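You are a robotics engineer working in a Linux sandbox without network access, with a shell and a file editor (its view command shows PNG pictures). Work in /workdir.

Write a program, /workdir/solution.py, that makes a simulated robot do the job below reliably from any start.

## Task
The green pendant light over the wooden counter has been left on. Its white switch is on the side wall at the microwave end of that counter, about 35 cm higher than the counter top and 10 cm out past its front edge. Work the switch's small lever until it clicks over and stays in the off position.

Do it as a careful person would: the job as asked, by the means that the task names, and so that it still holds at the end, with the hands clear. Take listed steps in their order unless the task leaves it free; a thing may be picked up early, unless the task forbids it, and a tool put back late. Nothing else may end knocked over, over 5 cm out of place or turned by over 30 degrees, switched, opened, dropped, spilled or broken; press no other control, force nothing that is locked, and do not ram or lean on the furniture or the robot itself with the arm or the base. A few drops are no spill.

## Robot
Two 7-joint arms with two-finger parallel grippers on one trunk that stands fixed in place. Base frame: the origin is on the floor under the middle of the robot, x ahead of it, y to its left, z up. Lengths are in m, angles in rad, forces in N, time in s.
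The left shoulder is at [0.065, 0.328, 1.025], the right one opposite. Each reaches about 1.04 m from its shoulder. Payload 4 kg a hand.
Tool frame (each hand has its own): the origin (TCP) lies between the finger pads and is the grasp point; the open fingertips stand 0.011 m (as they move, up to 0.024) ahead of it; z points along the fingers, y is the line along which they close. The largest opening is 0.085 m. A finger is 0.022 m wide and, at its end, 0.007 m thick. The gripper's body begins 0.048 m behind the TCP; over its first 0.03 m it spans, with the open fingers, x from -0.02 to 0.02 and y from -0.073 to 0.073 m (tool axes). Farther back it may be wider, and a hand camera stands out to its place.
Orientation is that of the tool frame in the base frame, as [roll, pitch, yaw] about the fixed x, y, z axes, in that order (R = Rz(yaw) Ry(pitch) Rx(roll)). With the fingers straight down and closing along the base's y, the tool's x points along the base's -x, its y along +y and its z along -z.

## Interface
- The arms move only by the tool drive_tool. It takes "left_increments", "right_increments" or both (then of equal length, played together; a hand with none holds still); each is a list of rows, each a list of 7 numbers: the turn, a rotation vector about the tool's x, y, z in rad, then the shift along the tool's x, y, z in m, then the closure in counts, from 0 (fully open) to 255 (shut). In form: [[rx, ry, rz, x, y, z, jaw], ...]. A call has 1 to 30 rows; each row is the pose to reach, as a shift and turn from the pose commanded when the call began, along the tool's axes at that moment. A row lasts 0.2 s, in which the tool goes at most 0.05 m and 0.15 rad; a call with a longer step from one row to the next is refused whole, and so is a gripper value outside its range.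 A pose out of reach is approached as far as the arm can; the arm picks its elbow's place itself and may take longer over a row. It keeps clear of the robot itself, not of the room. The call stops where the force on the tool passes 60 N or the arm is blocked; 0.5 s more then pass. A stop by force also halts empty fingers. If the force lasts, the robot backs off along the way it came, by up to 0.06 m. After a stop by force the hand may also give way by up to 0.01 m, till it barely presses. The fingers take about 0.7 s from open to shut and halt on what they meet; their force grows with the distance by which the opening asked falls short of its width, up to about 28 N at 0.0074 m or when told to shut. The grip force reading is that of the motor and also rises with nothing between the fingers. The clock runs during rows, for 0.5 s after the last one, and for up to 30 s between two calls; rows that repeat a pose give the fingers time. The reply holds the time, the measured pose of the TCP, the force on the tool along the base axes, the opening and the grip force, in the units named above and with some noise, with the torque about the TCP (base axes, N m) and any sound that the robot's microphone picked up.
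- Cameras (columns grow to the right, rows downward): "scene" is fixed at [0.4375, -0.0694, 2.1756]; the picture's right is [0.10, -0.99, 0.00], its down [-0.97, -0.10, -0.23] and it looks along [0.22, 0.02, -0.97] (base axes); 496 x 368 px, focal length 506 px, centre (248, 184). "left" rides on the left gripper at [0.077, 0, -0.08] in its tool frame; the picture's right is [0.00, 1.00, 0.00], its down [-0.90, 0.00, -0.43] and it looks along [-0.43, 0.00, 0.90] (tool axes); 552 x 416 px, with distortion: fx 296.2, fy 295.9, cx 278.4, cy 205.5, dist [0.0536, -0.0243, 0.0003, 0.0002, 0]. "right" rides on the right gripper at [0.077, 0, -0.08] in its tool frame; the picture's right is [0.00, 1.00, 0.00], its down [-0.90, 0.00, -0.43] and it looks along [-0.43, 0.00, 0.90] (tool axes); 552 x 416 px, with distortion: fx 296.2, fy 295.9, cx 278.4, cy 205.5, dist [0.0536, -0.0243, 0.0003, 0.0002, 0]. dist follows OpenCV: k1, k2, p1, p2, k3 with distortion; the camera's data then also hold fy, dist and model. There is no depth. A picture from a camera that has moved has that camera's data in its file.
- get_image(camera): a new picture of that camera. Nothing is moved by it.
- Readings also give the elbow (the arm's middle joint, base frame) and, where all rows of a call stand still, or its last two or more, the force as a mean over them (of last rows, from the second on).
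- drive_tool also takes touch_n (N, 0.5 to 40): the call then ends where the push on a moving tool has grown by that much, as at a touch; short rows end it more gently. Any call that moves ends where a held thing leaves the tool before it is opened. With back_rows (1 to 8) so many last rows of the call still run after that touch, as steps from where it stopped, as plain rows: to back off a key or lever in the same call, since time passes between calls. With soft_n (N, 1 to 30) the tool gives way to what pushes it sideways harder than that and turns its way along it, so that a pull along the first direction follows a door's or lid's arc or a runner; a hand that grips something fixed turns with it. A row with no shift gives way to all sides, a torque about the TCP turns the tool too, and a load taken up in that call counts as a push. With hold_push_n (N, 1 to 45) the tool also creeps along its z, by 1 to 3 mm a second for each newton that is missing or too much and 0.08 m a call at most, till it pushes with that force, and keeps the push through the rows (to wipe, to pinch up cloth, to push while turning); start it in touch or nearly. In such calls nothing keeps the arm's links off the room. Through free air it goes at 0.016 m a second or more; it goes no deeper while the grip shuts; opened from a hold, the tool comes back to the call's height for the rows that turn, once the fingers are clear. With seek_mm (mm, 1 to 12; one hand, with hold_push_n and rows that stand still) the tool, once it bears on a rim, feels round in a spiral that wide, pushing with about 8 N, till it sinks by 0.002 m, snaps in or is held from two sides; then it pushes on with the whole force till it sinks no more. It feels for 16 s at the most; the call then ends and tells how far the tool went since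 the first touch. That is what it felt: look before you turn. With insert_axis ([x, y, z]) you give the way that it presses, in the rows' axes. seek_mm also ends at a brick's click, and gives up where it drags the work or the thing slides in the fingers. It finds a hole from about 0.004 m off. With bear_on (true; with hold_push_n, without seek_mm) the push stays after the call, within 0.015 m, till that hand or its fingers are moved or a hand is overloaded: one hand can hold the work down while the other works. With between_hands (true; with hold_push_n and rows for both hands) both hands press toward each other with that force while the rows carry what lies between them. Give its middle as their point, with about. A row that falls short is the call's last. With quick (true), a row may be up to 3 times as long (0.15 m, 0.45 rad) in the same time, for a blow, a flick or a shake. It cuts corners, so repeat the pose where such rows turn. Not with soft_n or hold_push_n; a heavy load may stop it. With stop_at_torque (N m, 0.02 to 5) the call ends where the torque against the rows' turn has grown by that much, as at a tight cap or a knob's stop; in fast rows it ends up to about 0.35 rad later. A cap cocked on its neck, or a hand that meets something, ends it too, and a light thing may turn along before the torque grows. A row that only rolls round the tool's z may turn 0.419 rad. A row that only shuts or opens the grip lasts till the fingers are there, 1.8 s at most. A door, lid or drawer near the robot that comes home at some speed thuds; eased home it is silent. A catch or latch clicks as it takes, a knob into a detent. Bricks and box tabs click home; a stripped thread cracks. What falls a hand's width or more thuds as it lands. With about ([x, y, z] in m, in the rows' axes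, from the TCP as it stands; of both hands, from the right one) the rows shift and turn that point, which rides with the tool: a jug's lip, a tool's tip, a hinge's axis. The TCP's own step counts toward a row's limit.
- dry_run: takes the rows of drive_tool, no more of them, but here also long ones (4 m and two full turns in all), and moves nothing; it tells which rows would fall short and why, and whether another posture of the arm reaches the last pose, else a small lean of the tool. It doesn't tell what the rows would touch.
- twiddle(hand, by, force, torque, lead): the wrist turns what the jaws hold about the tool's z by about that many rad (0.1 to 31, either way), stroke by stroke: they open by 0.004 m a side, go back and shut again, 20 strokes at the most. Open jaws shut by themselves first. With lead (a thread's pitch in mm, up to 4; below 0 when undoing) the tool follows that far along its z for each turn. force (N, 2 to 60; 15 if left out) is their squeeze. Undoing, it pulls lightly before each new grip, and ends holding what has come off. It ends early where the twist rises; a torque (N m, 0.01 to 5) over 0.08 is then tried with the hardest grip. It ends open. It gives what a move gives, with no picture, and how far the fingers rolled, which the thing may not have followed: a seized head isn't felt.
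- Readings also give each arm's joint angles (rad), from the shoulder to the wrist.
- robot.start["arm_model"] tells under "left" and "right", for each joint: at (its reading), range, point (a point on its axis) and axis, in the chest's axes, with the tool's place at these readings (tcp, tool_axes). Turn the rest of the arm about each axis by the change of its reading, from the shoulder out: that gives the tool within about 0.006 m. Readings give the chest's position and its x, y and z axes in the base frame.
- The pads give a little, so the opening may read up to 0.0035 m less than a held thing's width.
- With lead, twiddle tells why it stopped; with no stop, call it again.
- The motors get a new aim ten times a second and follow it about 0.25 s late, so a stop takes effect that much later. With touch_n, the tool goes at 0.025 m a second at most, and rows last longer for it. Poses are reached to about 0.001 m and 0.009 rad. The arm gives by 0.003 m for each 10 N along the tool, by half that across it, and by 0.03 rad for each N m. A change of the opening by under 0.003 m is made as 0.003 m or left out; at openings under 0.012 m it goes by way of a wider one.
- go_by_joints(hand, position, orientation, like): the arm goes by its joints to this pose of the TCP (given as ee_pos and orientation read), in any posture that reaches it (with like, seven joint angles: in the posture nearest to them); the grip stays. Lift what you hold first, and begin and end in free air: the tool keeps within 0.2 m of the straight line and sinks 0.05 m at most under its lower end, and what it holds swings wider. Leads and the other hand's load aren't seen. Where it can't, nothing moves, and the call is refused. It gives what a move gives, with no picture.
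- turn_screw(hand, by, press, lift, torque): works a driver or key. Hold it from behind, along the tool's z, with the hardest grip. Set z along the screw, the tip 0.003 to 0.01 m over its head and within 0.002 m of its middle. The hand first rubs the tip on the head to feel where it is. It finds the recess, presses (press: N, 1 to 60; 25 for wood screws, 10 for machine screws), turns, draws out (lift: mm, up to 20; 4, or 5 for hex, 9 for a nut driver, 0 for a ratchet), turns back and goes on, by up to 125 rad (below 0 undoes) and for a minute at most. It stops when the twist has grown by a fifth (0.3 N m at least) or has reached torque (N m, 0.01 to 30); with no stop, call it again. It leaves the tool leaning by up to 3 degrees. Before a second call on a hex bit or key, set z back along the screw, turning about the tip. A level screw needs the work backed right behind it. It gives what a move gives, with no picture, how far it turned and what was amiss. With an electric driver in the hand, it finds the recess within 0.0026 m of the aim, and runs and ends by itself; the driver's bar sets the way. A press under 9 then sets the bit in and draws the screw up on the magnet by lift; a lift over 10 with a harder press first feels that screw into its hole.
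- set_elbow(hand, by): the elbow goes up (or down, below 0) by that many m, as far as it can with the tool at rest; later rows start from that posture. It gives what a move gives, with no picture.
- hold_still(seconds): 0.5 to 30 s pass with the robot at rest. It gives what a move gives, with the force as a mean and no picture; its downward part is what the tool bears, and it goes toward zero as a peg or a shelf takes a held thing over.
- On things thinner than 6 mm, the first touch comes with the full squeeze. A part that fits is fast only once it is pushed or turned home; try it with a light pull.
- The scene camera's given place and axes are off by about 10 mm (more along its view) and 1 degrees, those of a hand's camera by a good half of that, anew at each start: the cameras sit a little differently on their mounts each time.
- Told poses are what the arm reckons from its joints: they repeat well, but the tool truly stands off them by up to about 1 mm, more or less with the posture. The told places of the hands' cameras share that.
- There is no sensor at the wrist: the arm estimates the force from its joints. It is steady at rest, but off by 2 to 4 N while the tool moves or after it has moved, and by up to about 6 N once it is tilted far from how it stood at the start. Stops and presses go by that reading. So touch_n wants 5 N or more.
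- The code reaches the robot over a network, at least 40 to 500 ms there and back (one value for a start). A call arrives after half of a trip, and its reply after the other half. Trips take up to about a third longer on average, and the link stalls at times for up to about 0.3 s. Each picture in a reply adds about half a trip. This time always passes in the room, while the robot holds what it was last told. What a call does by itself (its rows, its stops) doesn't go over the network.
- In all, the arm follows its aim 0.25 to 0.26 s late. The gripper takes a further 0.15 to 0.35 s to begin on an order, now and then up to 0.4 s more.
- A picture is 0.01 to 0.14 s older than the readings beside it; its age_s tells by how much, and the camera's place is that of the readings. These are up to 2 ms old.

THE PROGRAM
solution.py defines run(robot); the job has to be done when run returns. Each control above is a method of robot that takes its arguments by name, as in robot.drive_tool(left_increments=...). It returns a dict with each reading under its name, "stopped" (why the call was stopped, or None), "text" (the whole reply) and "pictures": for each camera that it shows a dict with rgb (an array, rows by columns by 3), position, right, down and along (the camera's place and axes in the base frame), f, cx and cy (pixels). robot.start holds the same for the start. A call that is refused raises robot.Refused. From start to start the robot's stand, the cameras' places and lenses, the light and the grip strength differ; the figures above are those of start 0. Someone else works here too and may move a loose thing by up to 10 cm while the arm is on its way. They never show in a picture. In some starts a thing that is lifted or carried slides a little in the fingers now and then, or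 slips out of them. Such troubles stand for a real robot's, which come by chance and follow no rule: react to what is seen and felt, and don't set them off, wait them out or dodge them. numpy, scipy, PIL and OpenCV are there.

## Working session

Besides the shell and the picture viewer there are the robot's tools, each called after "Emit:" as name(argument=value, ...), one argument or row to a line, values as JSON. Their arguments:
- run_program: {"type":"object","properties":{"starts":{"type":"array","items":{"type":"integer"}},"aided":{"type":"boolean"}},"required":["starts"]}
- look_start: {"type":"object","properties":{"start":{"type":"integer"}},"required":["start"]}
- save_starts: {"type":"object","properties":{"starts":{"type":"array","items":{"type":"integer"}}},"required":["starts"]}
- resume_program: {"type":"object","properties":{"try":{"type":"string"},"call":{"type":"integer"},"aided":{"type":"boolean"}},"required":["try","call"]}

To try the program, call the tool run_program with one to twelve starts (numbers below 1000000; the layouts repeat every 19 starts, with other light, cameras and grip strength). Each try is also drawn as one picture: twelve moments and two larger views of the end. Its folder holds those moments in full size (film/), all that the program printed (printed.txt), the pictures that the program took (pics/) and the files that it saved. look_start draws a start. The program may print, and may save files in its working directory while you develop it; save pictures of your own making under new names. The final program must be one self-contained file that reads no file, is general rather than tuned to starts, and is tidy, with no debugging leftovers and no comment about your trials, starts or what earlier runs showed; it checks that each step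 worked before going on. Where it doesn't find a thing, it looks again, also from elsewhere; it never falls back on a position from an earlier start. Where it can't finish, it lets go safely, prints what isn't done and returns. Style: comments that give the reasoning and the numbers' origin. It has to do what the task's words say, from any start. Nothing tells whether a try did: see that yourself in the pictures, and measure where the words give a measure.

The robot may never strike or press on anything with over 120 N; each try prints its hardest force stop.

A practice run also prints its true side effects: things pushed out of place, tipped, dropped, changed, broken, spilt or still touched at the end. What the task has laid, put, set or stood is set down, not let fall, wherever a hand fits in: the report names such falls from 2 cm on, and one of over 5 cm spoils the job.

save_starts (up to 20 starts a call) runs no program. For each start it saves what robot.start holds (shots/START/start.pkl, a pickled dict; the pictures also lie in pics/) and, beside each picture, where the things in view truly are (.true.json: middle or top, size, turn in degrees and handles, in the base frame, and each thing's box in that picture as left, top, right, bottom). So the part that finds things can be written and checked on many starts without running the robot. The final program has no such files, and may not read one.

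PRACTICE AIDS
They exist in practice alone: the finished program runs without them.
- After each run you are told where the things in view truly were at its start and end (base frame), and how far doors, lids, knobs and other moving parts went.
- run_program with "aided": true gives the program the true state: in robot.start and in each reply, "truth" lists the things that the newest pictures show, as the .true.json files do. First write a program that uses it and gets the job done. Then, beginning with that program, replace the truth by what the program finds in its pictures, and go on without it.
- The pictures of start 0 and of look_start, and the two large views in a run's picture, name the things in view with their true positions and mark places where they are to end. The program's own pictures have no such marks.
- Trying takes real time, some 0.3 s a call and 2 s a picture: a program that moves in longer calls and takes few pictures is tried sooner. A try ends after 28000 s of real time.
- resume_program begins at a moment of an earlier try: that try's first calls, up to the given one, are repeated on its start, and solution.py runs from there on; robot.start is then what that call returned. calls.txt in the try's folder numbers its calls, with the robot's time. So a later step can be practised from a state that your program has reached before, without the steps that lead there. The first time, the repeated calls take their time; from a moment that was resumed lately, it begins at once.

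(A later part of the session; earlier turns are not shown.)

View /workdir/all_scene.png

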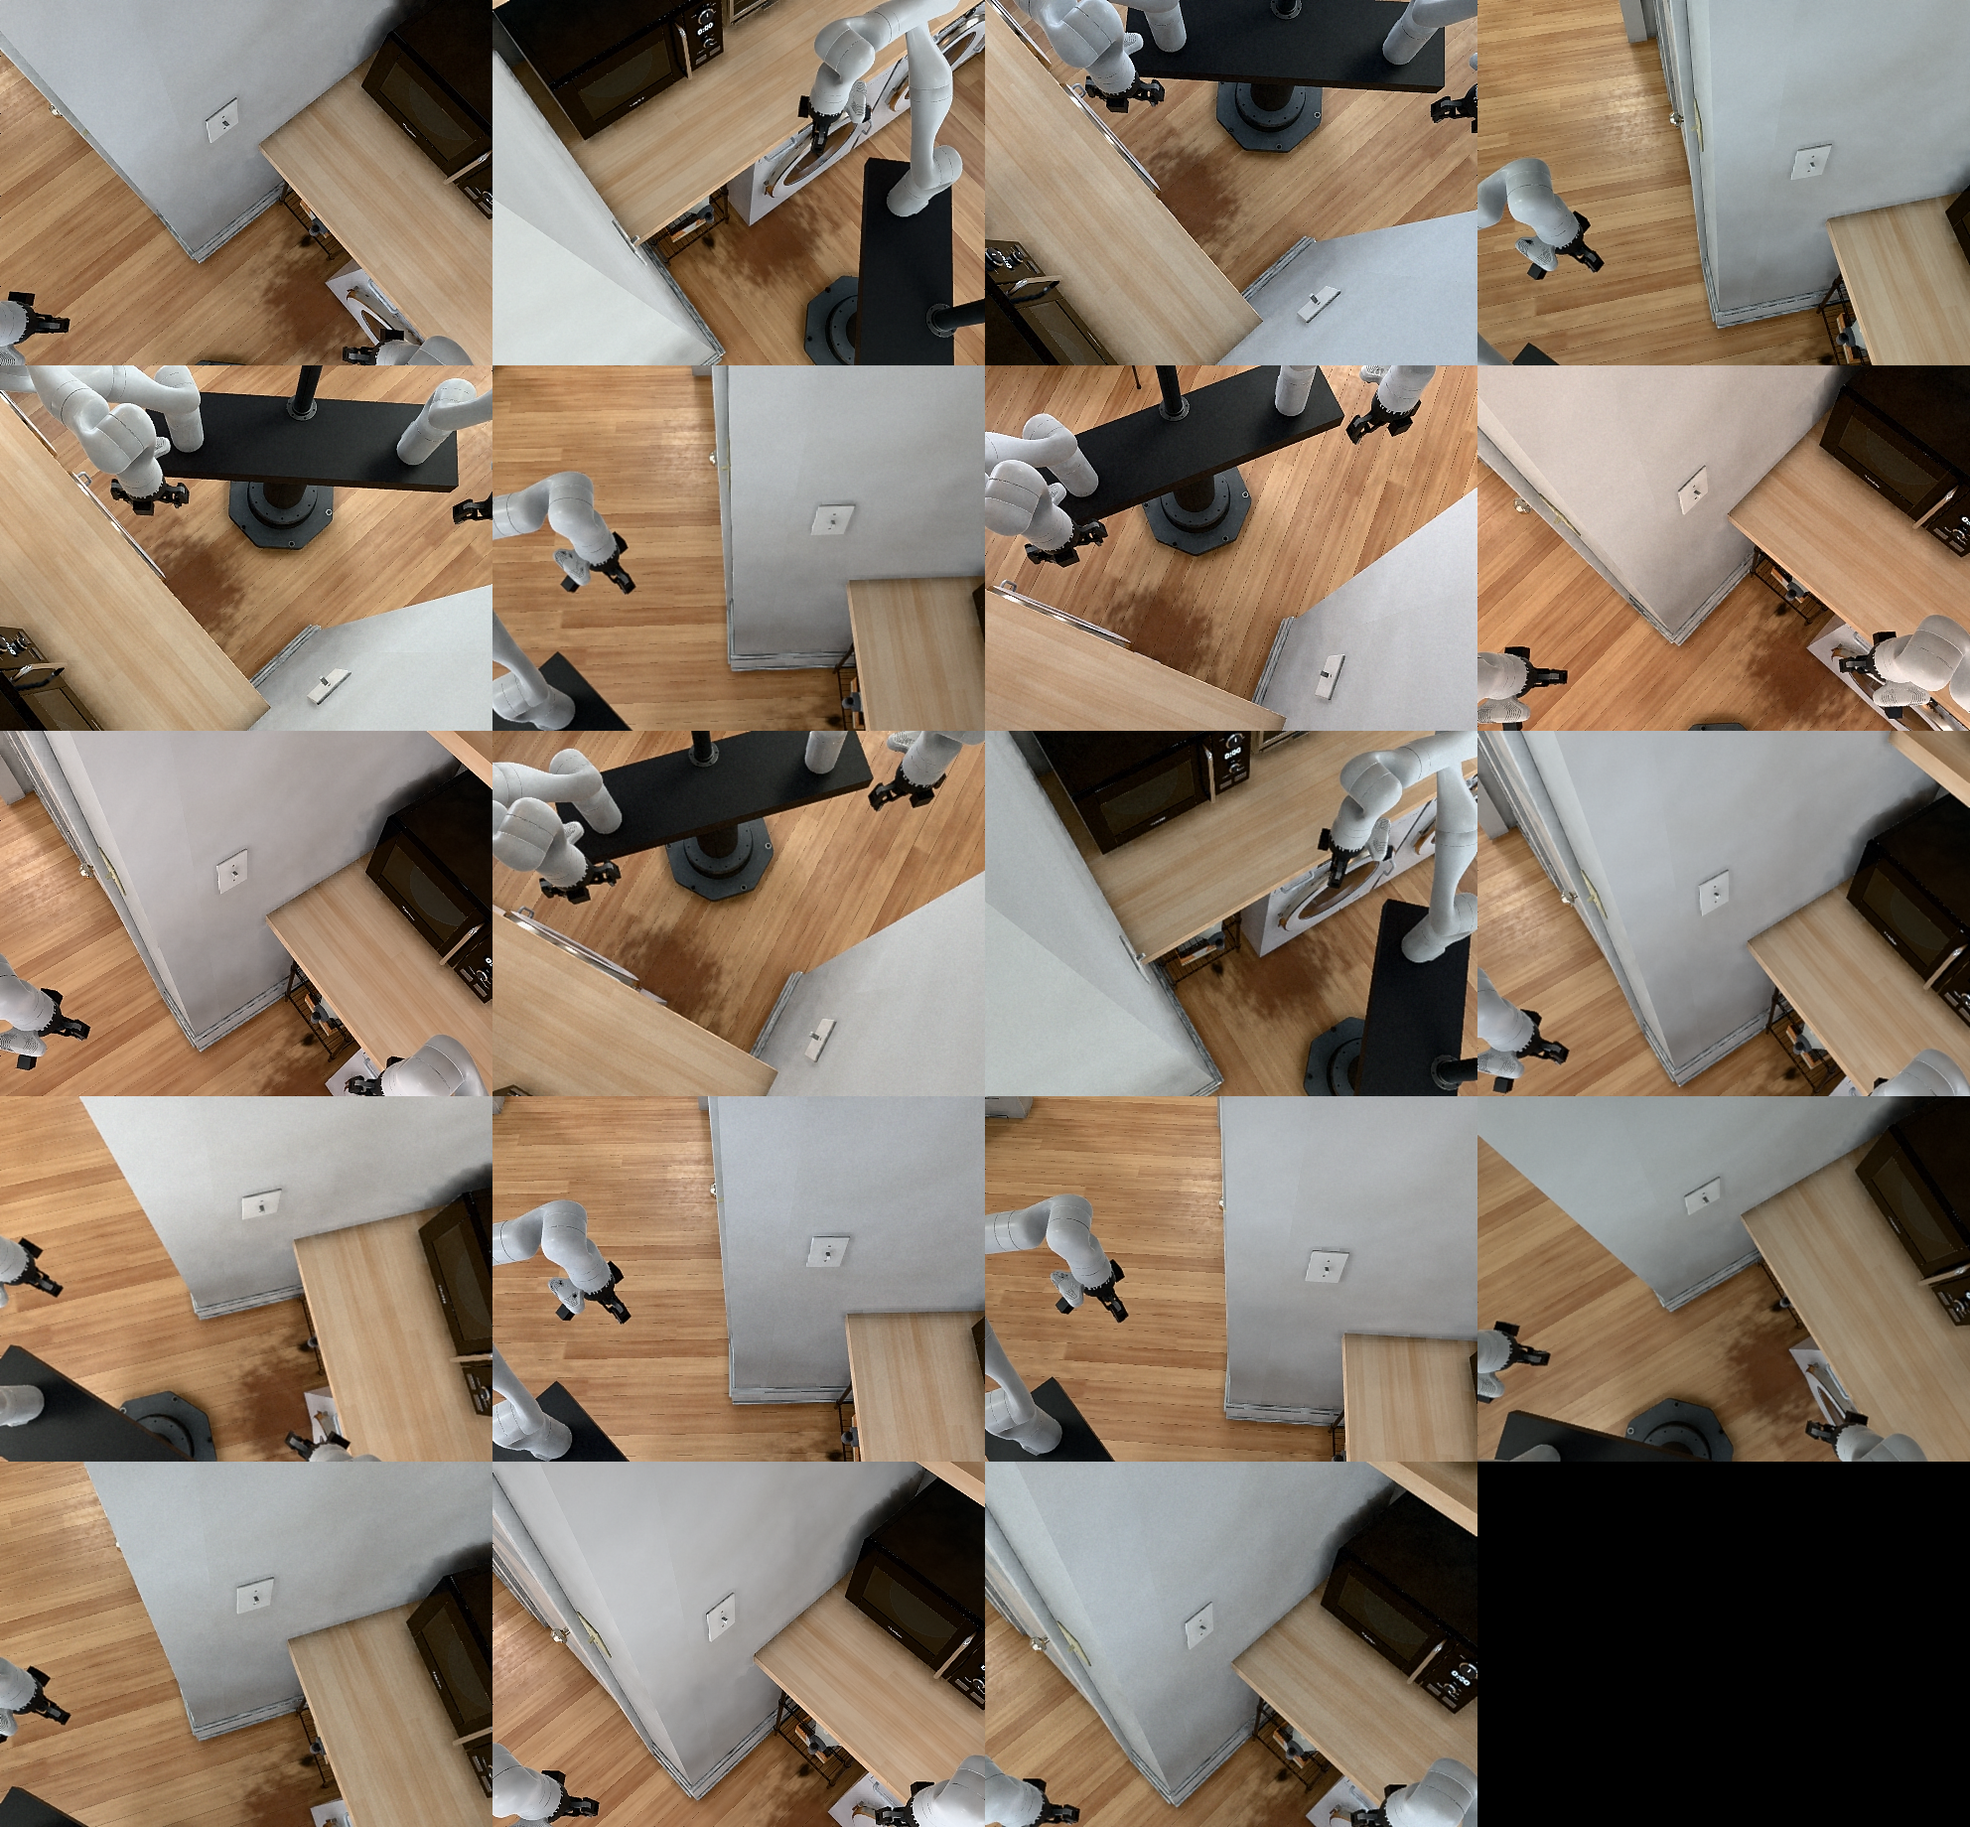

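```bash
cd /workdir; python3 -c "
import json,glob
for i in range(19):
    r=set()
    for f in glob.glob(f'shots/{i}/pics/*.true.json'):
        for t in json.load(open(f))['things']:
            if 'switch' in t['name'] or 'drawer' in t['name']: r.add((t['name'][:7],tuple(t.get('pivot',t['centre'])),tuple(t['axis']),t['now']))
    print(i,sorted(r)[::-1][:2])
"
cat > solution.py <<'EOF'
import numpy as np
from scipy.spatial.transform import Rotation as Rot
def pose(r,h='right'):
    return Rot.from_euler('xyz',r[h+'_orientation']).as_matrix(), np.array(r[h+'_ee_pos'])
def frame(z,xhint):
    z=np.array(z,float);z/=np.linalg.norm(z)
    x=np.array(xhint,float);x-=z*(x@z);x/=np.linalg.norm(x)
    return np.c_[x,np.cross(z,x),z]
def move(robot,r,R,p,jaw,h='right',step=0.03,turn=0.12,**kw):
    R0,p0=pose(r,h)
    w=Rot.from_matrix(R0.T@R).as_rotvec(); d=R0.T@(p-p0)
    n=int(max(1,np.ceil(np.linalg.norm(w)/turn),np.ceil(np.linalg.norm(d)/step)))
    rows=[[*map(float,w*k/n),*map(float,d*k/n),jaw] for k in range(1,n+1)]
    r=robot.drive_tool(**{h+'_increments':rows},**kw)
    print(r['text'], list(r['pictures']))
    return r
def run(robot):
    r=robot.start
    sw=[t for t in r['truth'] if 'pendant' in t['name']][0] if isinstance(r['truth'],list) else [t for t in r['truth']['things'] if 'pendant' in t['name']][0]
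    P=np.array(sw['pivot']); a=np.array([1,1,0])/2**.5; up=np.array([0,0,1.])
    def d(yaw,pitch): 
        y,p=np.radians([yaw,pitch]); return np.array([np.cos(y)*np.cos(p),np.sin(y)*np.cos(p),np.sin(p)])
    r=move(robot,r,frame(d(0,-25),-up),np.array([.45,-.3,1.25]),0)
    print(r.keys())
    g=robot.get_image(camera='right'); print(g.keys(), g['text'])
    r=move(robot,r,frame(d(-50,0),-up),np.array([.45,-.4,1.25]),0)
    robot.get_image(camera='right')
    r=move(robot,r,frame(d(45,-25),-up),np.array([.5,-.25,1.25]),0)
    robot.get_image(camera='right')
    r=move(robot,r,frame(a,-up),P-a*.2+up*.04,255)
    robot.get_image(camera='right')
    r=move(robot,r,frame(a,-up),P-a*.1+up*.02,255)
    robot.get_image(camera='right')
    r=move(robot,r,frame(a,-up),P-a*.06+up*.02,255)
    robot.get_image(camera='right')
    robot.get_image(camera='scene')
EOF
```

```text
0 [('pendant', (0.785, 0.007, 1.25), (-0.71, 0.71, 0.0), 25.0), ('deterge', (0.556, -0.488, 0.773), (-0.71, 0.71, 0.0), 0.0)]
1 [('pendant', (0.714, 0.007, 1.25), (-0.71, 0.71, 0.0), 25.0), ('deterge', (0.485, -0.488, 0.773), (-0.71, 0.71, 0.0), 0.0)]
2 [('pendant', (0.75, 0.042, 1.25), (-0.71, 0.71, 0.0), 25.0), ('deterge', (0.521, -0.452, 0.773), (-0.71, 0.71, 0.0), 0.0)]
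3 [('pendant', (0.785, 0.007, 1.25), (-0.71, 0.71, 0.0), 25.0), ('deterge', (0.556, -0.488, 0.773), (-0.71, 0.71, 0.0), 0.0)]
4 [('pendant', (0.714, 0.007, 1.25), (-0.71, 0.71, 0.0), 25.0), ('deterge', (0.485, -0.488, 0.773), (-0.71, 0.71, 0.0), 0.0)]
5 [('pendant', (0.75, 0.042, 1.25), (-0.71, 0.71, 0.0), 25.0), ('deterge', (0.521, -0.452, 0.773), (-0.71, 0.71, 0.0), 0.0)]
6 [('pendant', (0.785, 0.007, 1.25), (-0.71, 0.71, 0.0), 25.0), ('deterge', (0.556, -0.488, 0.773), (-0.71, 0.71, 0.0), 0.0)]
7 [('pendant', (0.714, 0.007, 1.25), (-0.71, 0.71, 0.0), 25.0), ('deterge', (0.485, -0.488, 0.773), (-0.71, 0.71, 0.0), 0.0)]
8 [('pendant', (0.75, 0.042, 1.25), (-0.71, 0.71, 0.0), 25.0), ('deterge', (0.521, -0.452, 0.773), (-0.71, 0.71, 0.0), 0.0)]
9 [('pendant', (0.785, 0.007, 1.25), (-0.71, 0.71, 0.0), 25.0), ('deterge', (0.556, -0.488, 0.773), (-0.71, 0.71, 0.0), 0.0)]
10 [('pendant', (0.714, 0.007, 1.25), (-0.71, 0.71, 0.0), 25.0), ('deterge', (0.485, -0.488, 0.773), (-0.71, 0.71, 0.0), 0.0)]
11 [('pendant', (0.75, 0.042, 1.25), (-0.71, 0.71, 0.0), 25.0), ('deterge', (0.521, -0.452, 0.773), (-0.71, 0.71, 0.0), 0.0)]
12 [('pendant', (0.714, 0.007, 1.25), (-0.71, 0.71, 0.0), 25.0), ('deterge', (0.485, -0.488, 0.773), (-0.71, 0.71, 0.0), 0.0)]
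13 [('pendant', (0.75, 0.042, 1.25), (-0.71, 0.71, 0.0), 25.0), ('deterge', (0.521, -0.452, 0.773), (-0.71, 0.71, 0.0), 0.0)]
14 [('deterge', (0.521, -0.452, 0.773), (-0.71, 0.71, 0.0), 0.0)]
15 [('pendant', (0.75, 0.042, 1.25), (-0.71, 0.71, 0.0), 25.0), ('deterge', (0.521, -0.452, 0.773), (-0.71, 0.71, 0.0), 0.0)]
16 [('pendant', (0.75, 0.042, 1.25), (-0.71, 0.71, 0.0), 25.0), ('deterge', (0.521, -0.452, 0.773), (-0.71, 0.71, 0.0), 0.0)]
17 [('pendant', (0.75, 0.042, 1.25), (-0.71, 0.71, 0.0), 25.0), ('deterge', (0.521, -0.452, 0.773), (-0.71, 0.71, 0.0), 0.0)]
18 [('pendant', (0.75, 0.042, 1.25), (-0.71, 0.71, 0.0), 25.0), ('deterge', (0.521, -0.452, 0.773), (-0.71, 0.71, 0.0), 0.0)]
```

Emit:
run_program(
  starts=[0],
  aided=true,
)

```text
start 0: the program ran to its end; ended at 19 s after 13 calls; force stops 0; side effects: none; picture: runs/002_start0/film.png
truly, at the start (base frame, m): pendant light switch middle [0.778, 0.0, 1.255], turned to 25.0 degrees (shut -25.0, open 25.0); closet light switch middle [0.76, 0.291, 1.185], turned to -25.0 degrees (shut -25.0, open 25.0); washer program dial middle [0.368, -0.579, 0.785], turned to 0.0 degrees (shut 0.0, open 315.0); detergent drawer middle [0.556, -0.488, 0.773], slid to 0.0 (shut 0.0, open 0.15)
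truly, at the end (base frame, m): pendant light switch middle [0.778, 0.0, 1.255], turned to 25.0 degrees (shut -25.0, open 25.0); closet light switch middle [0.76, 0.291, 1.185], turned to -25.0 degrees (shut -25.0, open 25.0)
truly, parts that move: pendant light switch turns from -25 (shut) to 25 (open) degrees: 25 at the start, 25 to 25 on the way, 25 at the end; closet light switch turns from -25 (shut) to 25 (open) degrees: -25 at the start, -25 to -25 on the way, -25 at the end; washer program dial turns from 0 (shut) to 315 (open) degrees: 0 at the start, 0 to 0 on the way, 0 at the end; detergent drawer slides from 0 (shut) to 150 (open) mm: 0 at the start, 0 to 0 on the way, 0 at the end; microwave time dial turns from 0 (shut) to 300 (open) degrees: 0 at the start, 0 to 0 on the way, 0 at the end; microwave power dial turns from 0 (shut) to 120 (open) degrees: 120 at the start, 120 to 120 on the way, 120 at the end
ht joints allow a turn about the tool's z of: [6.283, -0.349]
chest position: [-0.0, -0.0, 1.0248]
chest axes: [[1.0, 0.0001, 0.0], [-0.0001, 1.0, 0.0], [0.0, 0.0, 1.0]] []
time_s: 13.0
left_ee_pos: [0.3742, 0.3354, 1.1289]
left_orientation: [3.138, 0.002, 3.141]
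left_wrist_force: [-2.3, -0.8, 0.0]
left_moment: [0.18, -0.38, 0.01]
left_width: 0.0851
left_grasp_force: 0.0
left_joint angles: [1.906, -0.579, 1.162, 1.621, 0.539, 1.747, 2.435]
left_elbow: [0.143, 0.5403, 1.3801]
right_ee_pos: [0.6436, -0.1355, 1.2892]
right_orientation: [1.8, 1.571, 2.579]
right_wrist_force: [2.5, -0.1, -0.8]
right_moment: [0.12, 0.46, 0.28]
right_width: 0.0
right_grasp_force: 16.8
right_joint angles: [2.278, -1.237, 1.023, 1.874, 1.937, 0.565, 2.339]
right_elbow: [0.3239, -0.6252, 1.168]
right joints allow a turn about the tool's z of: [5.934, -2.094]
chest position: [-0.0, -0.0, 1.0248]
chest axes: [[1.0, 0.0, 0.0], [0.0, 1.0, 0.0], [0.0, 0.0, 1.0]] []
time_s: 15.8
left_ee_pos: [0.3742, 0.3355, 1.1289]
left_orientation: [3.14, 0.002, 3.141]
left_wrist_force: [-1.8, -2.0, 0.3]
left_moment: [0.36, -0.3, 0.0]
left_width: 0.0851
left_grasp_force: 0.0
left_joint angles: [1.906, -0.579, 1.162, 1.621, 0.539, 1.747, 2.435]
left_elbow: [0.143, 0.5403, 1.3801]
right_ee_pos: [0.7139, -0.0637, 1.2705]
right_orientation: [1.478, 1.571, 2.265]
right_wrist_force: [0.2, 0.2, -2.3]
right_moment: [0.04, 0.18, 0.0]
right_width: 0.0
right_grasp_force: 16.5
right_joint angles: [2.522, -1.276, 1.147, 1.686, 2.089, 0.545, 2.332]
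right_elbow: [0.3919, -0.5551, 1.1531]
right joints allow a turn about the tool's z of: [5.934, -2.094]
chest position: [-0.0, -0.0, 1.0248]
chest axes: [[1.0, 0.0, 0.0], [0.0, 1.0, 0.0], [0.0, 0.0, 1.0]] []
time_s: 17.5
left_ee_pos: [0.3742, 0.3354, 1.1289]
left_orientation: [3.138, 0.002, 3.141]
left_wrist_force: [-2.1, -1.9, 0.2]
left_moment: [0.29, -0.35, -0.01]
left_width: 0.0851
left_grasp_force: 0.0
left_joint angles: [1.906, -0.579, 1.162, 1.621, 0.539, 1.747, 2.435]
left_elbow: [0.143, 0.5403, 1.3801]
right_ee_pos: [0.7421, -0.0357, 1.2704]
right_orientation: [-1.346, 1.571, -0.561]
right_wrist_force: [1.8, -0.3, -1.8]
right_moment: [0.11, 0.15, 0.26]
right_width: 0.0
right_grasp_force: 16.7
right_joint angles: [2.609, -1.267, 1.197, 1.578, 2.093, 0.51, 2.358]
right_elbow: [0.4089, -0.525, 1.1561]
right joints allow a turn about the tool's z of: [5.934, -2.094]
chest position: [-0.0, -0.0, 1.0248]
chest axes: [[1.0, 0.0, 0.0], [0.0, 1.0, 0.0], [0.0, 0.0, 1.0]] []
```

```bash
cd /workdir; ls runs/002_start0 runs/002_start0/pics | tr '\n' ' '; cat runs/002_start0/calls.txt | cut -c1-150; grep -n dict_keys runs/002_start0/printed.txt
cat > mont.py <<'EOF'
import sys
from PIL import Image
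out,cols=sys.argv[1],int(sys.argv[2]); fs=sys.argv[3:]
ims=[Image.open(f).convert('RGB') for f in fs]
w=max(i.width for i in ims);h=max(i.height for i in ims)
W=Image.new('RGB',(w*cols,h*((len(ims)+cols-1)//cols)))
for k,i in enumerate(ims): W.paste(i,(w*(k%cols),h*(k//cols)))
W.save(out)
EOF
python3 mont.py m.png 3 $(ls runs/002_start0/pics/*right.png | grep -v 000_)
```

```text
runs/002_start0: calls.txt film film.png pics printed.txt solution.py  runs/002_start0/pics: 000_left.json 000_left.png 000_right.json 000_right.png 000_scene.json 000_scene.png 002_right.json 002_right.png 005_right.json 005_right.png 007_right.json 007_right.png 010_right.json 010_right.png 012_right.json 012_right.png 014_right.json 014_right.png 015_scene.json 015_scene.png 1 2.7 s drive_tool
2 3.0 s get_image
3 5.8 s drive_tool
4 6.1 s get_image
5 10.3 s drive_tool
6 10.6 s get_image
7 13.0 s drive_tool
8 13.3 s get_image
9 15.8 s drive_tool
10 16.1 s get_image
11 17.5 s drive_tool
12 17.9 s get_image
13 18.3 s get_image
21:dict_keys(['stopped', 'text', 'time_s', 'left_ee_pos', 'left_orientation', 'left_wrist_force', 'left_moment', 'left_width', 'left_grasp_force', 'left_joint angles', 'left_elbow', 'right_ee_pos', 'right_orientation', 'right_wrist_force', 'right_moment', 'right_width', 'right_grasp_force', 'right_joint angles', 'right_elbow', "right joints allow a turn about the tool's z of", 'chest position', 'chest axes', 'truth', 'pictures'])
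22:dict_keys(['stopped', 'text', 'taken', 'truth', 'pictures']) taken
```

View /workdir/m.png

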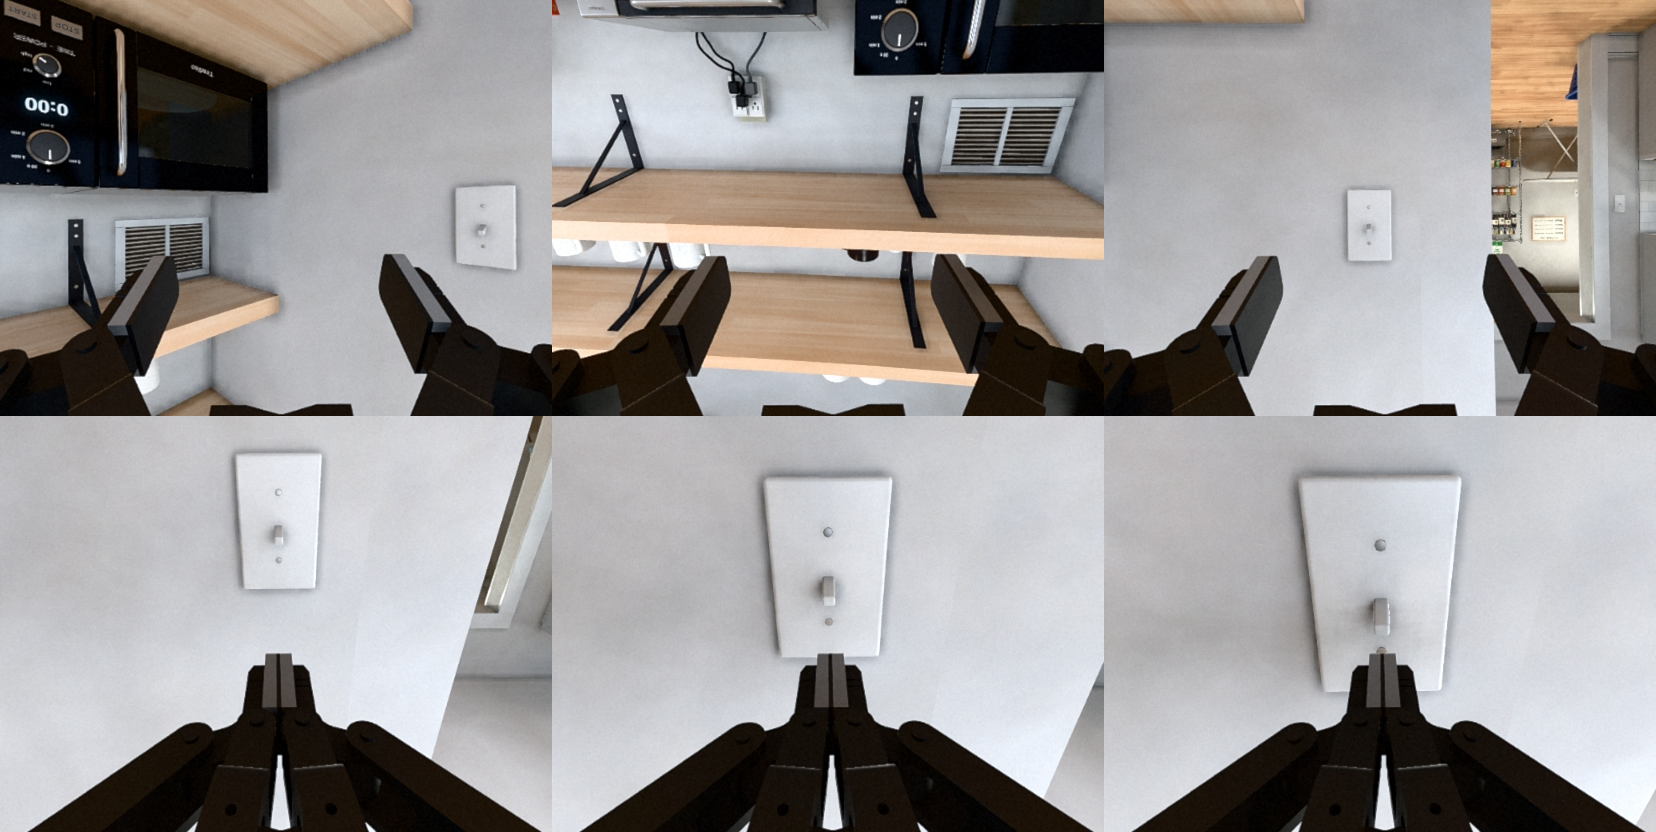

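View /workdir/runs/002_start0/film.png

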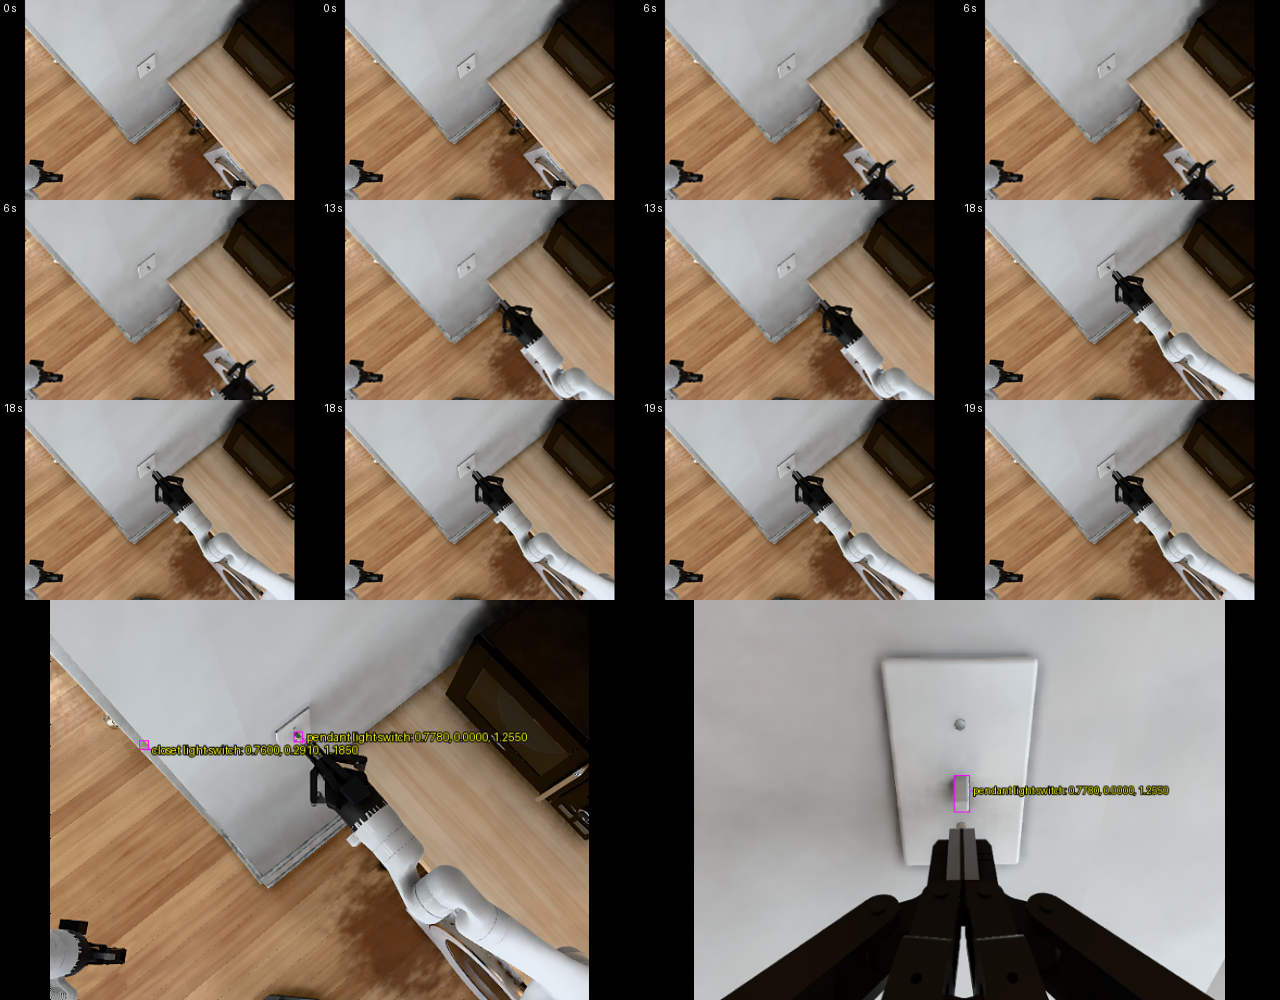

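```bash
cd /workdir; cat > solution.py <<'EOF'
import numpy as np
from scipy.spatial.transform import Rotation as Rot
def pose(r,h='right'):
    return Rot.from_euler('xyz',r[h+'_orientation']).as_matrix(), np.array(r[h+'_ee_pos'])
def frame(z,xhint):
    z=np.array(z,float);z/=np.linalg.norm(z)
    x=np.array(xhint,float);x-=z*(x@z);x/=np.linalg.norm(x)
    return np.c_[x,np.cross(z,x),z]
STD=None
def move(robot,r,R,p,jaw,h='right',step=0.03,turn=0.12,**kw):
    R0,p0=pose(r,h)
    w=Rot.from_matrix(R0.T@R).as_rotvec(); d=R0.T@(p-p0)
    n=int(max(1,np.ceil(np.linalg.norm(w)/turn),np.ceil(np.linalg.norm(d)/step)))
    rows=[[*map(float,w*k/n),*map(float,d*k/n),jaw] for k in range(1,n+1)]
    r=robot.drive_tool(**{h+'_increments':rows},**kw)
    return r
def sw(r):
    t=r['truth']; t=t if isinstance(t,list) else t['things']
    return [x for x in t if 'pendant' in x['name']][0]
def run(robot):
    r=robot.start
    P=np.array(sw(r)['pivot']); a=np.array([1,1,0])/2**.5; up=np.array([0,0,1.]); s=np.cross(up,a)
    def log(r,tag):
        q=np.array(r['right_ee_pos'])-P; f=np.array(r['right_wrist_force'])
        extra=[l for l in r['text'].split('\n') if not l.startswith(('left','right','chest','time'))]
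        print(tag,'a %.4f s %.4f z %.4f'%(q@a,q@s,q[2]),'F %.1f %.1f %.1f'%(f@a,f@s,f[2]),r['stopped'],extra,[k for k in r if 'sound' in k])
    def d(yaw,pitch): 
        y,p=np.radians([yaw,pitch]); return np.array([np.cos(y)*np.cos(p),np.sin(y)*np.cos(p),np.sin(p)])
    R=frame(a,-up)
    r=move(robot,r,frame(d(30,-25),-up),np.array([.45,-.3,1.25]),0)
    r=move(robot,r,R,P-a*.2+up*.04,255)
    r=move(robot,r,R,P-a*.06+up*.036,255); log(r,'pre')
    robot.get_image(camera='right')
    r=move(robot,r,R,P-a*.015+up*.036,255,step=.002,touch_n=6); log(r,'touch')
    r=robot.hold_still(seconds=.5); log(r,'hold')
    t=(np.array(r['right_ee_pos'])-P)@a
    r=move(robot,r,R,P+a*(t-.007)+up*.036,255); log(r,'back')
    r=move(robot,r,R,P+a*(t-.007)+up*.027,255); log(r,'down')
    for k in range(18):
        r=robot.drive_tool(right_increments=[[0,0,0,.0012,0,0,255]]); log(r,'step')
        if k%2: print(sw(robot.get_image(camera='right'))['now'])
        if abs(r['right_wrist_force'][2])>20: break
    r=move(robot,r,R,P-a*.06+up*.02,255); log(r,'out')
    robot.get_image(camera='right')
    r=move(robot,r,R,P-a*.1+up*.02,255); log(r,'out')
    robot.get_image(camera='right')
EOF
```

```text
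(no output)
```

Emit:
run_program(
  starts=[0],
  aided=true,
)

```text
start 0: the program ran to its end; ended at 42 s after 39 calls; force stops 0; side effects: none; picture: runs/003_start0/film.png
truly, at the start (base frame, m): pendant light switch middle [0.778, 0.0, 1.255], turned to 25.0 degrees (shut -25.0, open 25.0); closet light switch middle [0.76, 0.291, 1.185], turned to -25.0 degrees (shut -25.0, open 25.0); washer program dial middle [0.368, -0.579, 0.785], turned to 0.0 degrees (shut 0.0, open 315.0); detergent drawer middle [0.556, -0.488, 0.773], slid to 0.0 (shut 0.0, open 0.15)
truly, at the end (base frame, m): pendant light switch middle [0.778, 0.0, 1.245], turned to -25.0 degrees (shut -25.0, open 25.0); closet light switch middle [0.76, 0.291, 1.185], turned to -25.0 degrees (shut -25.0, open 25.0)
truly, parts that move: pendant light switch turns from -25 (shut) to 25 (open) degrees: 25 at the start, -25 to 25 on the way, -25 at the end; closet light switch turns from -25 (shut) to 25 (open) degrees: -25 at the start, -25 to -25 on the way, -25 at the end; washer program dial turns from 0 (shut) to 315 (open) degrees: 0 at the start, 0 to 0 on the way, 0 at the end; detergent drawer slides from 0 (shut) to 150 (open) mm: 0 at the start, 0 to 0 on the way, 0 at the end
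pre a -0.0609 s -0.0013 z 0.0368 F 1.0 -2.5 -1.6 None [] []
touch a -0.0277 s 0.0003 z 0.0367 F -0.4 -1.1 -2.5 stopped in row 18 (right hand): the force on the tool changed by as much as was asked; the commanded pose now lies on the row's line, as far along as the tool got ["stopped in row 18 (right hand): the force on the tool changed by as much as was asked; the commanded pose now lies on the row's line, as far along as the tool got"] []
hold a -0.0278 s -0.0001 z 0.0366 F -0.1 -1.6 -2.4 None [] []
back a -0.0343 s 0.0001 z 0.0354 F 1.1 -1.5 -1.9 None [] []
down a -0.0354 s 0.0003 z 0.0269 F 2.3 -2.3 -0.9 None [] []
step a -0.0354 s 0.0001 z 0.0262 F 2.5 -2.8 -1.2 None [] []
step a -0.0354 s 0.0001 z 0.0252 F 2.4 -3.0 -0.8 None [] []
25.0
step a -0.0355 s 0.0003 z 0.0235 F 2.2 -3.0 -0.5 None [] []
step a -0.0358 s 0.0004 z 0.0231 F 1.4 -3.1 1.2 None [] []
23.2
step a -0.0356 s 0.0003 z 0.0231 F 0.5 -2.3 2.0 None [] []
step a -0.0359 s 0.0002 z 0.0227 F 0.1 -2.6 3.1 None [] []
21.4
step a -0.0354 s -0.0005 z 0.0188 F 0.6 -3.3 0.3 None [] []
step a -0.0355 s -0.0003 z 0.0179 F 0.6 -3.3 0.8 None [] []
7.9
step a -0.0354 s 0.0003 z 0.0163 F 0.6 -3.0 0.6 None [] []
step a -0.0352 s 0.0003 z 0.0155 F 0.5 -2.9 0.7 None [] []
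0.9
step a -0.0350 s 0.0004 z 0.0141 F 1.3 -2.7 0.0 None ['heard: click'] []
step a -0.0351 s 0.0001 z 0.0130 F 1.3 -2.4 -0.6 None [] []
-24.9
step a -0.0351 s 0.0001 z 0.0119 F 1.6 -2.7 -0.8 None [] []
step a -0.0351 s 0.0004 z 0.0098 F 1.1 -2.4 -0.9 None [] []
-25.0
step a -0.0354 s 0.0004 z 0.0097 F 1.3 -2.5 0.7 None [] []
step a -0.0356 s 0.0007 z 0.0096 F 1.3 -2.8 3.0 None [] []
-25.0
step a -0.0356 s 0.0007 z 0.0096 F 0.5 -2.8 4.0 None [] []
step a -0.0357 s 0.0008 z 0.0095 F 0.9 -2.8 5.4 None [] []
-25.0
out a -0.0598 s -0.0012 z 0.0157 F 2.5 -1.8 -0.9 None [] []
out a -0.1001 s 0.0008 z 0.0204 F 2.4 -1.6 -1.1 None [] []
```

```bash
cd /workdir; cat > solution.py <<'EOF'
import numpy as np, pickle
from scipy.spatial.transform import Rotation as Rot
up=np.array([0,0,1.])
def pose(r,h='right'):
    return Rot.from_euler('xyz',r[h+'_orientation']).as_matrix(), np.array(r[h+'_ee_pos'])
def frame(z,xhint):
    z=np.array(z,float);z/=np.linalg.norm(z)
    x=np.array(xhint,float);x-=z*(x@z);x/=np.linalg.norm(x)
    return np.c_[x,np.cross(z,x),z]
def move(robot,r,R,p,jaw,h='right',step=0.03,turn=0.12,**kw):
    R0,p0=pose(r,h)
    w=Rot.from_matrix(R0.T@R).as_rotvec(); d=R0.T@(p-p0)
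    n=int(max(1,np.ceil(np.linalg.norm(w)/turn),np.ceil(np.linalg.norm(d)/step)))
    rows=[[*map(float,w*k/n),*map(float,d*k/n),jaw] for k in range(1,n+1)]
    if not kw: rows+=rows[-1:]*2
    r=robot.drive_tool(**{h+'_increments':rows},**kw)
    R1,p1=pose(r,h)
    if np.linalg.norm(p1-p)>.004 and not kw: print('short',p1-p,r['stopped'])
    return r
def sw(r):
    t=r['truth']; t=t if isinstance(t,list) else t['things']
    return [x for x in t if 'pendant' in x['name']]
def d(yaw,pitch): 
    y,p=np.radians([yaw,pitch]); return np.array([np.cos(y)*np.cos(p),np.sin(y)*np.cos(p),np.sin(p)])
CAM=np.array([.077,0,-.08]); TILT=Rot.from_euler('y',np.arcsin(.43)).as_matrix()
def view(eye,at,roll=0):
    R=frame(at-eye,-up)@Rot.from_euler('z',np.radians(roll)).as_matrix()@TILT
    return R,eye-R@CAM
def run(robot):
    r=robot.start; data={}
    def snap(tag,h='right'):
        g=robot.get_image(camera=h); data[tag]=dict(pic=g['pictures'][h],pose=pose(r,h),joints=r[h+'_joint angles']); return g
    for k,yaw in enumerate((30,-25)):
        r=move(robot,r,frame(d(-yaw,-30),-up),np.array([.45,.3,1.28]),0,h='left'); snap('left%d'%k,'left')
    r=move(robot,r,*pose(robot.start,'left'),0,h='left')
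    r=move(robot,r,frame(d(-25,-30),-up),np.array([.45,-.3,1.28]),0); snap('away')
    r=move(robot,r,frame(d(30,-30),-up),np.array([.45,-.3,1.28]),0); g=snap('search')
    P=np.array(sw(g)[0]['pivot']); a=np.array([1,1,0])/2**.5; s=np.cross(up,a)
    def log(r,tag):
        q=np.array(r['right_ee_pos'])-P; f=np.array(r['right_wrist_force'])
        extra=[l for l in r['text'].split('\n') if l.startswith('heard')]
        print(tag,'a %.4f s %.4f z %.4f'%(q@a,q@s,q[2]),'F %.1f %.1f %.1f'%(f@a,f@s,f[2]),bool(r['stopped']),extra)
    r=move(robot,r,*view(P-.44*a+.02*up,P-.14*up),0); snap('context')
    r=move(robot,r,*view(P-.3*d(45+20,0),P+.02*up,-25),0); snap('mid0')
    r=move(robot,r,*view(P-.3*d(45-20,0),P+.02*up,25),0); snap('mid1')
    r=move(robot,r,*view(P-.19*d(45-25,0),P+.03*up),255); snap('side_on')
    r=move(robot,r,*view(P-.18*a,P+.03*up),255); snap('front_on')
    R=frame(a,-up)
    r=move(robot,r,R,P-a*.05+up*.044,255); log(r,'pre'); snap('near_on')
    r=move(robot,r,R,P-a*.015+up*.044,255,step=.002,touch_n=8); log(r,'touch')
    t=(np.array(r['right_ee_pos'])-P)@a
    r=move(robot,r,R,P+a*(t-.007)+up*.044,255); log(r,'back')
    r=move(robot,r,R,P+a*(t-.007)+up*.011,255,step=.002,touch_n=12); log(r,'down')
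    r=move(robot,r,R,P-a*.05+up*.02,255); log(r,'out')
    r=move(robot,r,R,P-a*.05+up*.044,255); snap('near_off')
    r=move(robot,r,*view(P-.18*a,P+.03*up),255); snap('front_off')
    r=move(robot,r,*view(P-.19*d(45-25,0),P+.03*up),255); snap('side_off')
    data['P']=P; data['t']=t
    pickle.dump(data,open('data.pkl','wb'))
EOF
```

```text
(no output)
```

Emit:
run_program(
  starts=[1,2,3],
  aided=true,
)

```text
start 1: the program ran to its end; ended at 42 s after 31 calls; force stops 0; side effects: none; picture: runs/004_start1/film.png
truly, at the start (base frame, m): pendant light switch middle [0.707, 0.0, 1.255], turned to 25.0 degrees (shut -25.0, open 25.0); detergent drawer middle [0.485, -0.488, 0.773], slid to 0.0 (shut 0.0, open 0.15); microwave time dial middle [0.673, -0.608, 1.136], turned to 0.0 degrees (shut 0.0, open 300.0); microwave power dial middle [0.673, -0.608, 1.026], turned to 120.0 degrees (shut 0.0, open 120.0); washer program dial middle [0.297, -0.579, 0.785], turned to 0.0 degrees (shut 0.0, open 315.0); microwave start button middle [0.662, -0.631, 0.964], slid to -0.0 (shut 0.0, open 0.002); microwave stop button middle [0.696, -0.597, 0.964], slid to -0.0 (shut 0.0, open 0.002)
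truly, at the end (base frame, m): pendant light switch middle [0.707, 0.0, 1.245], turned to -24.8 degrees (shut -25.0, open 25.0); closet light switch middle [0.689, 0.291, 1.185], turned to -25.0 degrees (shut -25.0, open 25.0)
truly, parts that move: pendant light switch turns from -25 (shut) to 25 (open) degrees: 25 at the start, -24.8 to 25 on the way, -24.8 at the end; detergent drawer slides from 0 (shut) to 150 (open) mm: 0 at the start, 0 to 0 on the way, 0 at the end; microwave time dial turns from 0 (shut) to 300 (open) degrees: 0 at the start, 0 to 0 on the way, 0 at the end; microwave power dial turns from 0 (shut) to 120 (open) degrees: 120 at the start, 120 to 120 on the way, 120 at the end; washer program dial turns from 0 (shut) to 315 (open) degrees: 0 at the start, 0 to 0 on the way, 0 at the end; microwave start button slides from 0 (shut) to 2 (open) mm: -0 at the start, -0 to -0 on the way, -0 at the end; microwave stop button slides from 0 (shut) to 2 (open) mm: -0 at the start, -0 to -0 on the way, -0 at the end; closet light switch turns from -25 (shut) to 25 (open) degrees: -25 at the start, -25 to -25 on the way, -25 at the end
short [-0.05618732 -0.02471682 -0.00966393] None
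pre a -0.0507 s 0.0001 z 0.0430 F 3.0 1.3 4.2 False []
touch a -0.0276 s 0.0003 z 0.0437 F 1.8 -1.1 4.2 True []
back a -0.0344 s -0.0004 z 0.0445 F 4.4 -0.3 4.4 False []
down a -0.0349 s 0.0002 z 0.0105 F 2.8 0.8 5.6 False ['heard: click']
out a -0.0490 s 0.0002 z 0.0202 F 3.0 0.1 3.7 False []

start 2: the program ran to its end; ended at 40 s after 31 calls; force stops 0; side effects: none; picture: runs/004_start2/film.png
truly, at the start (base frame, m): pendant light switch middle [0.742, 0.035, 1.255], turned to 25.0 degrees (shut -25.0, open 25.0); detergent drawer middle [0.521, -0.452, 0.773], slid to 0.0 (shut 0.0, open 0.15); washer program dial middle [0.332, -0.543, 0.785], turned to 0.0 degrees (shut 0.0, open 315.0); microwave time dial middle [0.708, -0.572, 1.136], turned to 0.0 degrees (shut 0.0, open 300.0); microwave power dial middle [0.709, -0.573, 1.026], turned to 120.0 degrees (shut 0.0, open 120.0); microwave start button middle [0.697, -0.595, 0.964], slid to -0.0 (shut 0.0, open 0.002)
truly, at the end (base frame, m): pendant light switch middle [0.742, 0.035, 1.245], turned to -24.9 degrees (shut -25.0, open 25.0); closet light switch middle [0.724, 0.326, 1.185], turned to -25.0 degrees (shut -25.0, open 25.0)
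truly, parts that move: pendant light switch turns from -25 (shut) to 25 (open) degrees: 25 at the start, -24.9 to 25 on the way, -24.9 at the end; detergent drawer slides from 0 (shut) to 150 (open) mm: 0 at the start, 0 to 0 on the way, 0 at the end; washer program dial turns from 0 (shut) to 315 (open) degrees: 0 at the start, 0 to 0 on the way, 0 at the end; microwave time dial turns from 0 (shut) to 300 (open) degrees: 0 at the start, 0 to 0 on the way, 0 at the end; microwave power dial turns from 0 (shut) to 120 (open) degrees: 120 at the start, 120 to 120 on the way, 120 at the end; microwave start button slides from 0 (shut) to 2 (open) mm: -0 at the start, -0 to -0 on the way, -0 at the end; closet light switch turns from -25 (shut) to 25 (open) degrees: -25 at the start, -25 to -25 on the way, -25 at the end
short [-0.06158732 -0.02751682 -0.01096393] None
pre a -0.0502 s 0.0006 z 0.0433 F -1.8 -3.0 2.4 False []
touch a -0.0282 s -0.0001 z 0.0439 F -2.3 -3.5 2.3 True []
back a -0.0347 s -0.0002 z 0.0437 F 0.0 -3.5 3.2 False []
down a -0.0350 s 0.0005 z 0.0110 F -1.2 -2.6 2.3 False ['heard: click']
out a -0.0500 s -0.0002 z 0.0203 F -0.1 -2.1 1.3 False []

start 3: the program ran to its end; ended at 43 s after 31 calls; force stops 0; side effects: none; picture: runs/004_start3/film.png
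truly, at the start (base frame, m): pendant light switch middle [0.778, 0.0, 1.255], turned to 25.0 degrees (shut -25.0, open 25.0); closet light switch middle [0.76, 0.291, 1.185], turned to -25.0 degrees (shut -25.0, open 25.0); washer program dial middle [0.368, -0.579, 0.785], turned to 0.0 degrees (shut 0.0, open 315.0); detergent drawer middle [0.556, -0.488, 0.773], slid to 0.0 (shut 0.0, open 0.15)
truly, at the end (base frame, m): pendant light switch middle [0.778, 0.0, 1.245], turned to -24.8 degrees (shut -25.0, open 25.0); closet light switch middle [0.76, 0.291, 1.185], turned to -25.0 degrees (shut -25.0, open 25.0)
truly, parts that move: pendant light switch turns from -25 (shut) to 25 (open) degrees: 25 at the start, -24.8 to 25 on the way, -24.8 at the end; closet light switch turns from -25 (shut) to 25 (open) degrees: -25 at the start, -25 to -25 on the way, -25 at the end; washer program dial turns from 0 (shut) to 315 (open) degrees: 0 at the start, 0 to 0 on the way, 0 at the end; detergent drawer slides from 0 (shut) to 150 (open) mm: 0 at the start, 0 to 0 on the way, 0 at the end; microwave time dial turns from 0 (shut) to 300 (open) degrees: 0 at the start, 0 to 0 on the way, 0 at the end
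short [-0.08828732 -0.03761682 -0.01426393] None
pre a -0.0495 s 0.0003 z 0.0436 F 0.2 2.5 0.6 False []
touch a -0.0278 s -0.0008 z 0.0440 F -1.2 1.2 0.4 True []
back a -0.0341 s 0.0000 z 0.0438 F -0.1 0.7 0.6 False []
down a -0.0352 s 0.0003 z 0.0103 F -0.9 1.3 0.9 False ['heard: click']
out a -0.0502 s 0.0006 z 0.0206 F 0.3 1.1 0.6 False []
```

```bash
cd /workdir; python3 -c "
import pickle,numpy as np
from PIL import Image
np.set_printoptions(precision=3,suppress=True)
D=pickle.load(open('runs/004_start3/data.pkl','rb'))
ims=[]
for k,v in D.items():
    if isinstance(v,dict):
        print(k,v['pose'][1],v['pose'][0][:,2],v['joints'])
        ims.append(Image.fromarray(v['pic']['rgb']).rotate(180).resize((414,312)))
W=Image.new('RGB',(414*4,312*4))
for k,i in enumerate(ims): W.paste(i,(414*(k%4),312*(k//4)))
W.save('m.png')
"
```

```text
left0 [0.449 0.3   1.28 ] [ 0.751 -0.432 -0.5  ] [1.667, -0.965, 0.504, 1.861, 1.009, 1.206, 2.634]
left1 [0.451 0.3   1.279] [ 0.785  0.361 -0.503] [1.232, -0.291, 0.311, 1.829, 1.119, 1.401, 1.688]
away [ 0.45 -0.3   1.28] [ 0.786 -0.366 -0.498] [1.606, -0.347, 0.524, 1.836, 1.218, 1.562, 1.621]
search [ 0.45  -0.301  1.28 ] [ 0.748  0.433 -0.503] [1.866, -1.044, 0.412, 1.854, 1.159, 1.424, 2.513]
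context [ 0.552 -0.225  1.267] [ 0.496  0.498 -0.712] [2.295, -0.958, 0.785, 1.381, 1.098, 1.555, 2.934]
mid0 [ 0.6   -0.203  1.274] [ 0.561  0.592 -0.579] [2.628, -1.227, 0.435, 1.408, 1.599, 1.792, 3.06]
mid1 [ 0.613 -0.09   1.289] [ 0.765  0.553 -0.331] [2.759, -1.243, 0.616, 1.724, 1.957, 1.553, 1.974]
side_on [ 0.699 -0.024  1.301] [ 0.901  0.329 -0.282] [2.96, -1.11, 0.983, 1.491, 2.231, 1.461, 2.203]
front_on [ 0.727 -0.051  1.302] [ 0.679  0.679 -0.281] [2.763, -1.229, 0.855, 1.321, 1.747, 1.093, 2.822]
near_on [ 0.75  -0.028  1.294] [0.706 0.708 0.003] [2.735, -1.386, 0.965, 1.499, 2.059, 0.719, 2.613]
near_off [ 0.75  -0.029  1.294] [ 0.706  0.708 -0.   ] [2.702, -1.337, 1.035, 1.497, 2.032, 0.658, 2.567]
front_off [ 0.727 -0.051  1.302] [ 0.681  0.678 -0.277] [2.684, -1.145, 1.009, 1.332, 1.607, 0.939, 2.812]
side_off [ 0.699 -0.024  1.301] [ 0.901  0.333 -0.279] [2.831, -0.913, 1.234, 1.496, 2.016, 1.197, 2.044]
```

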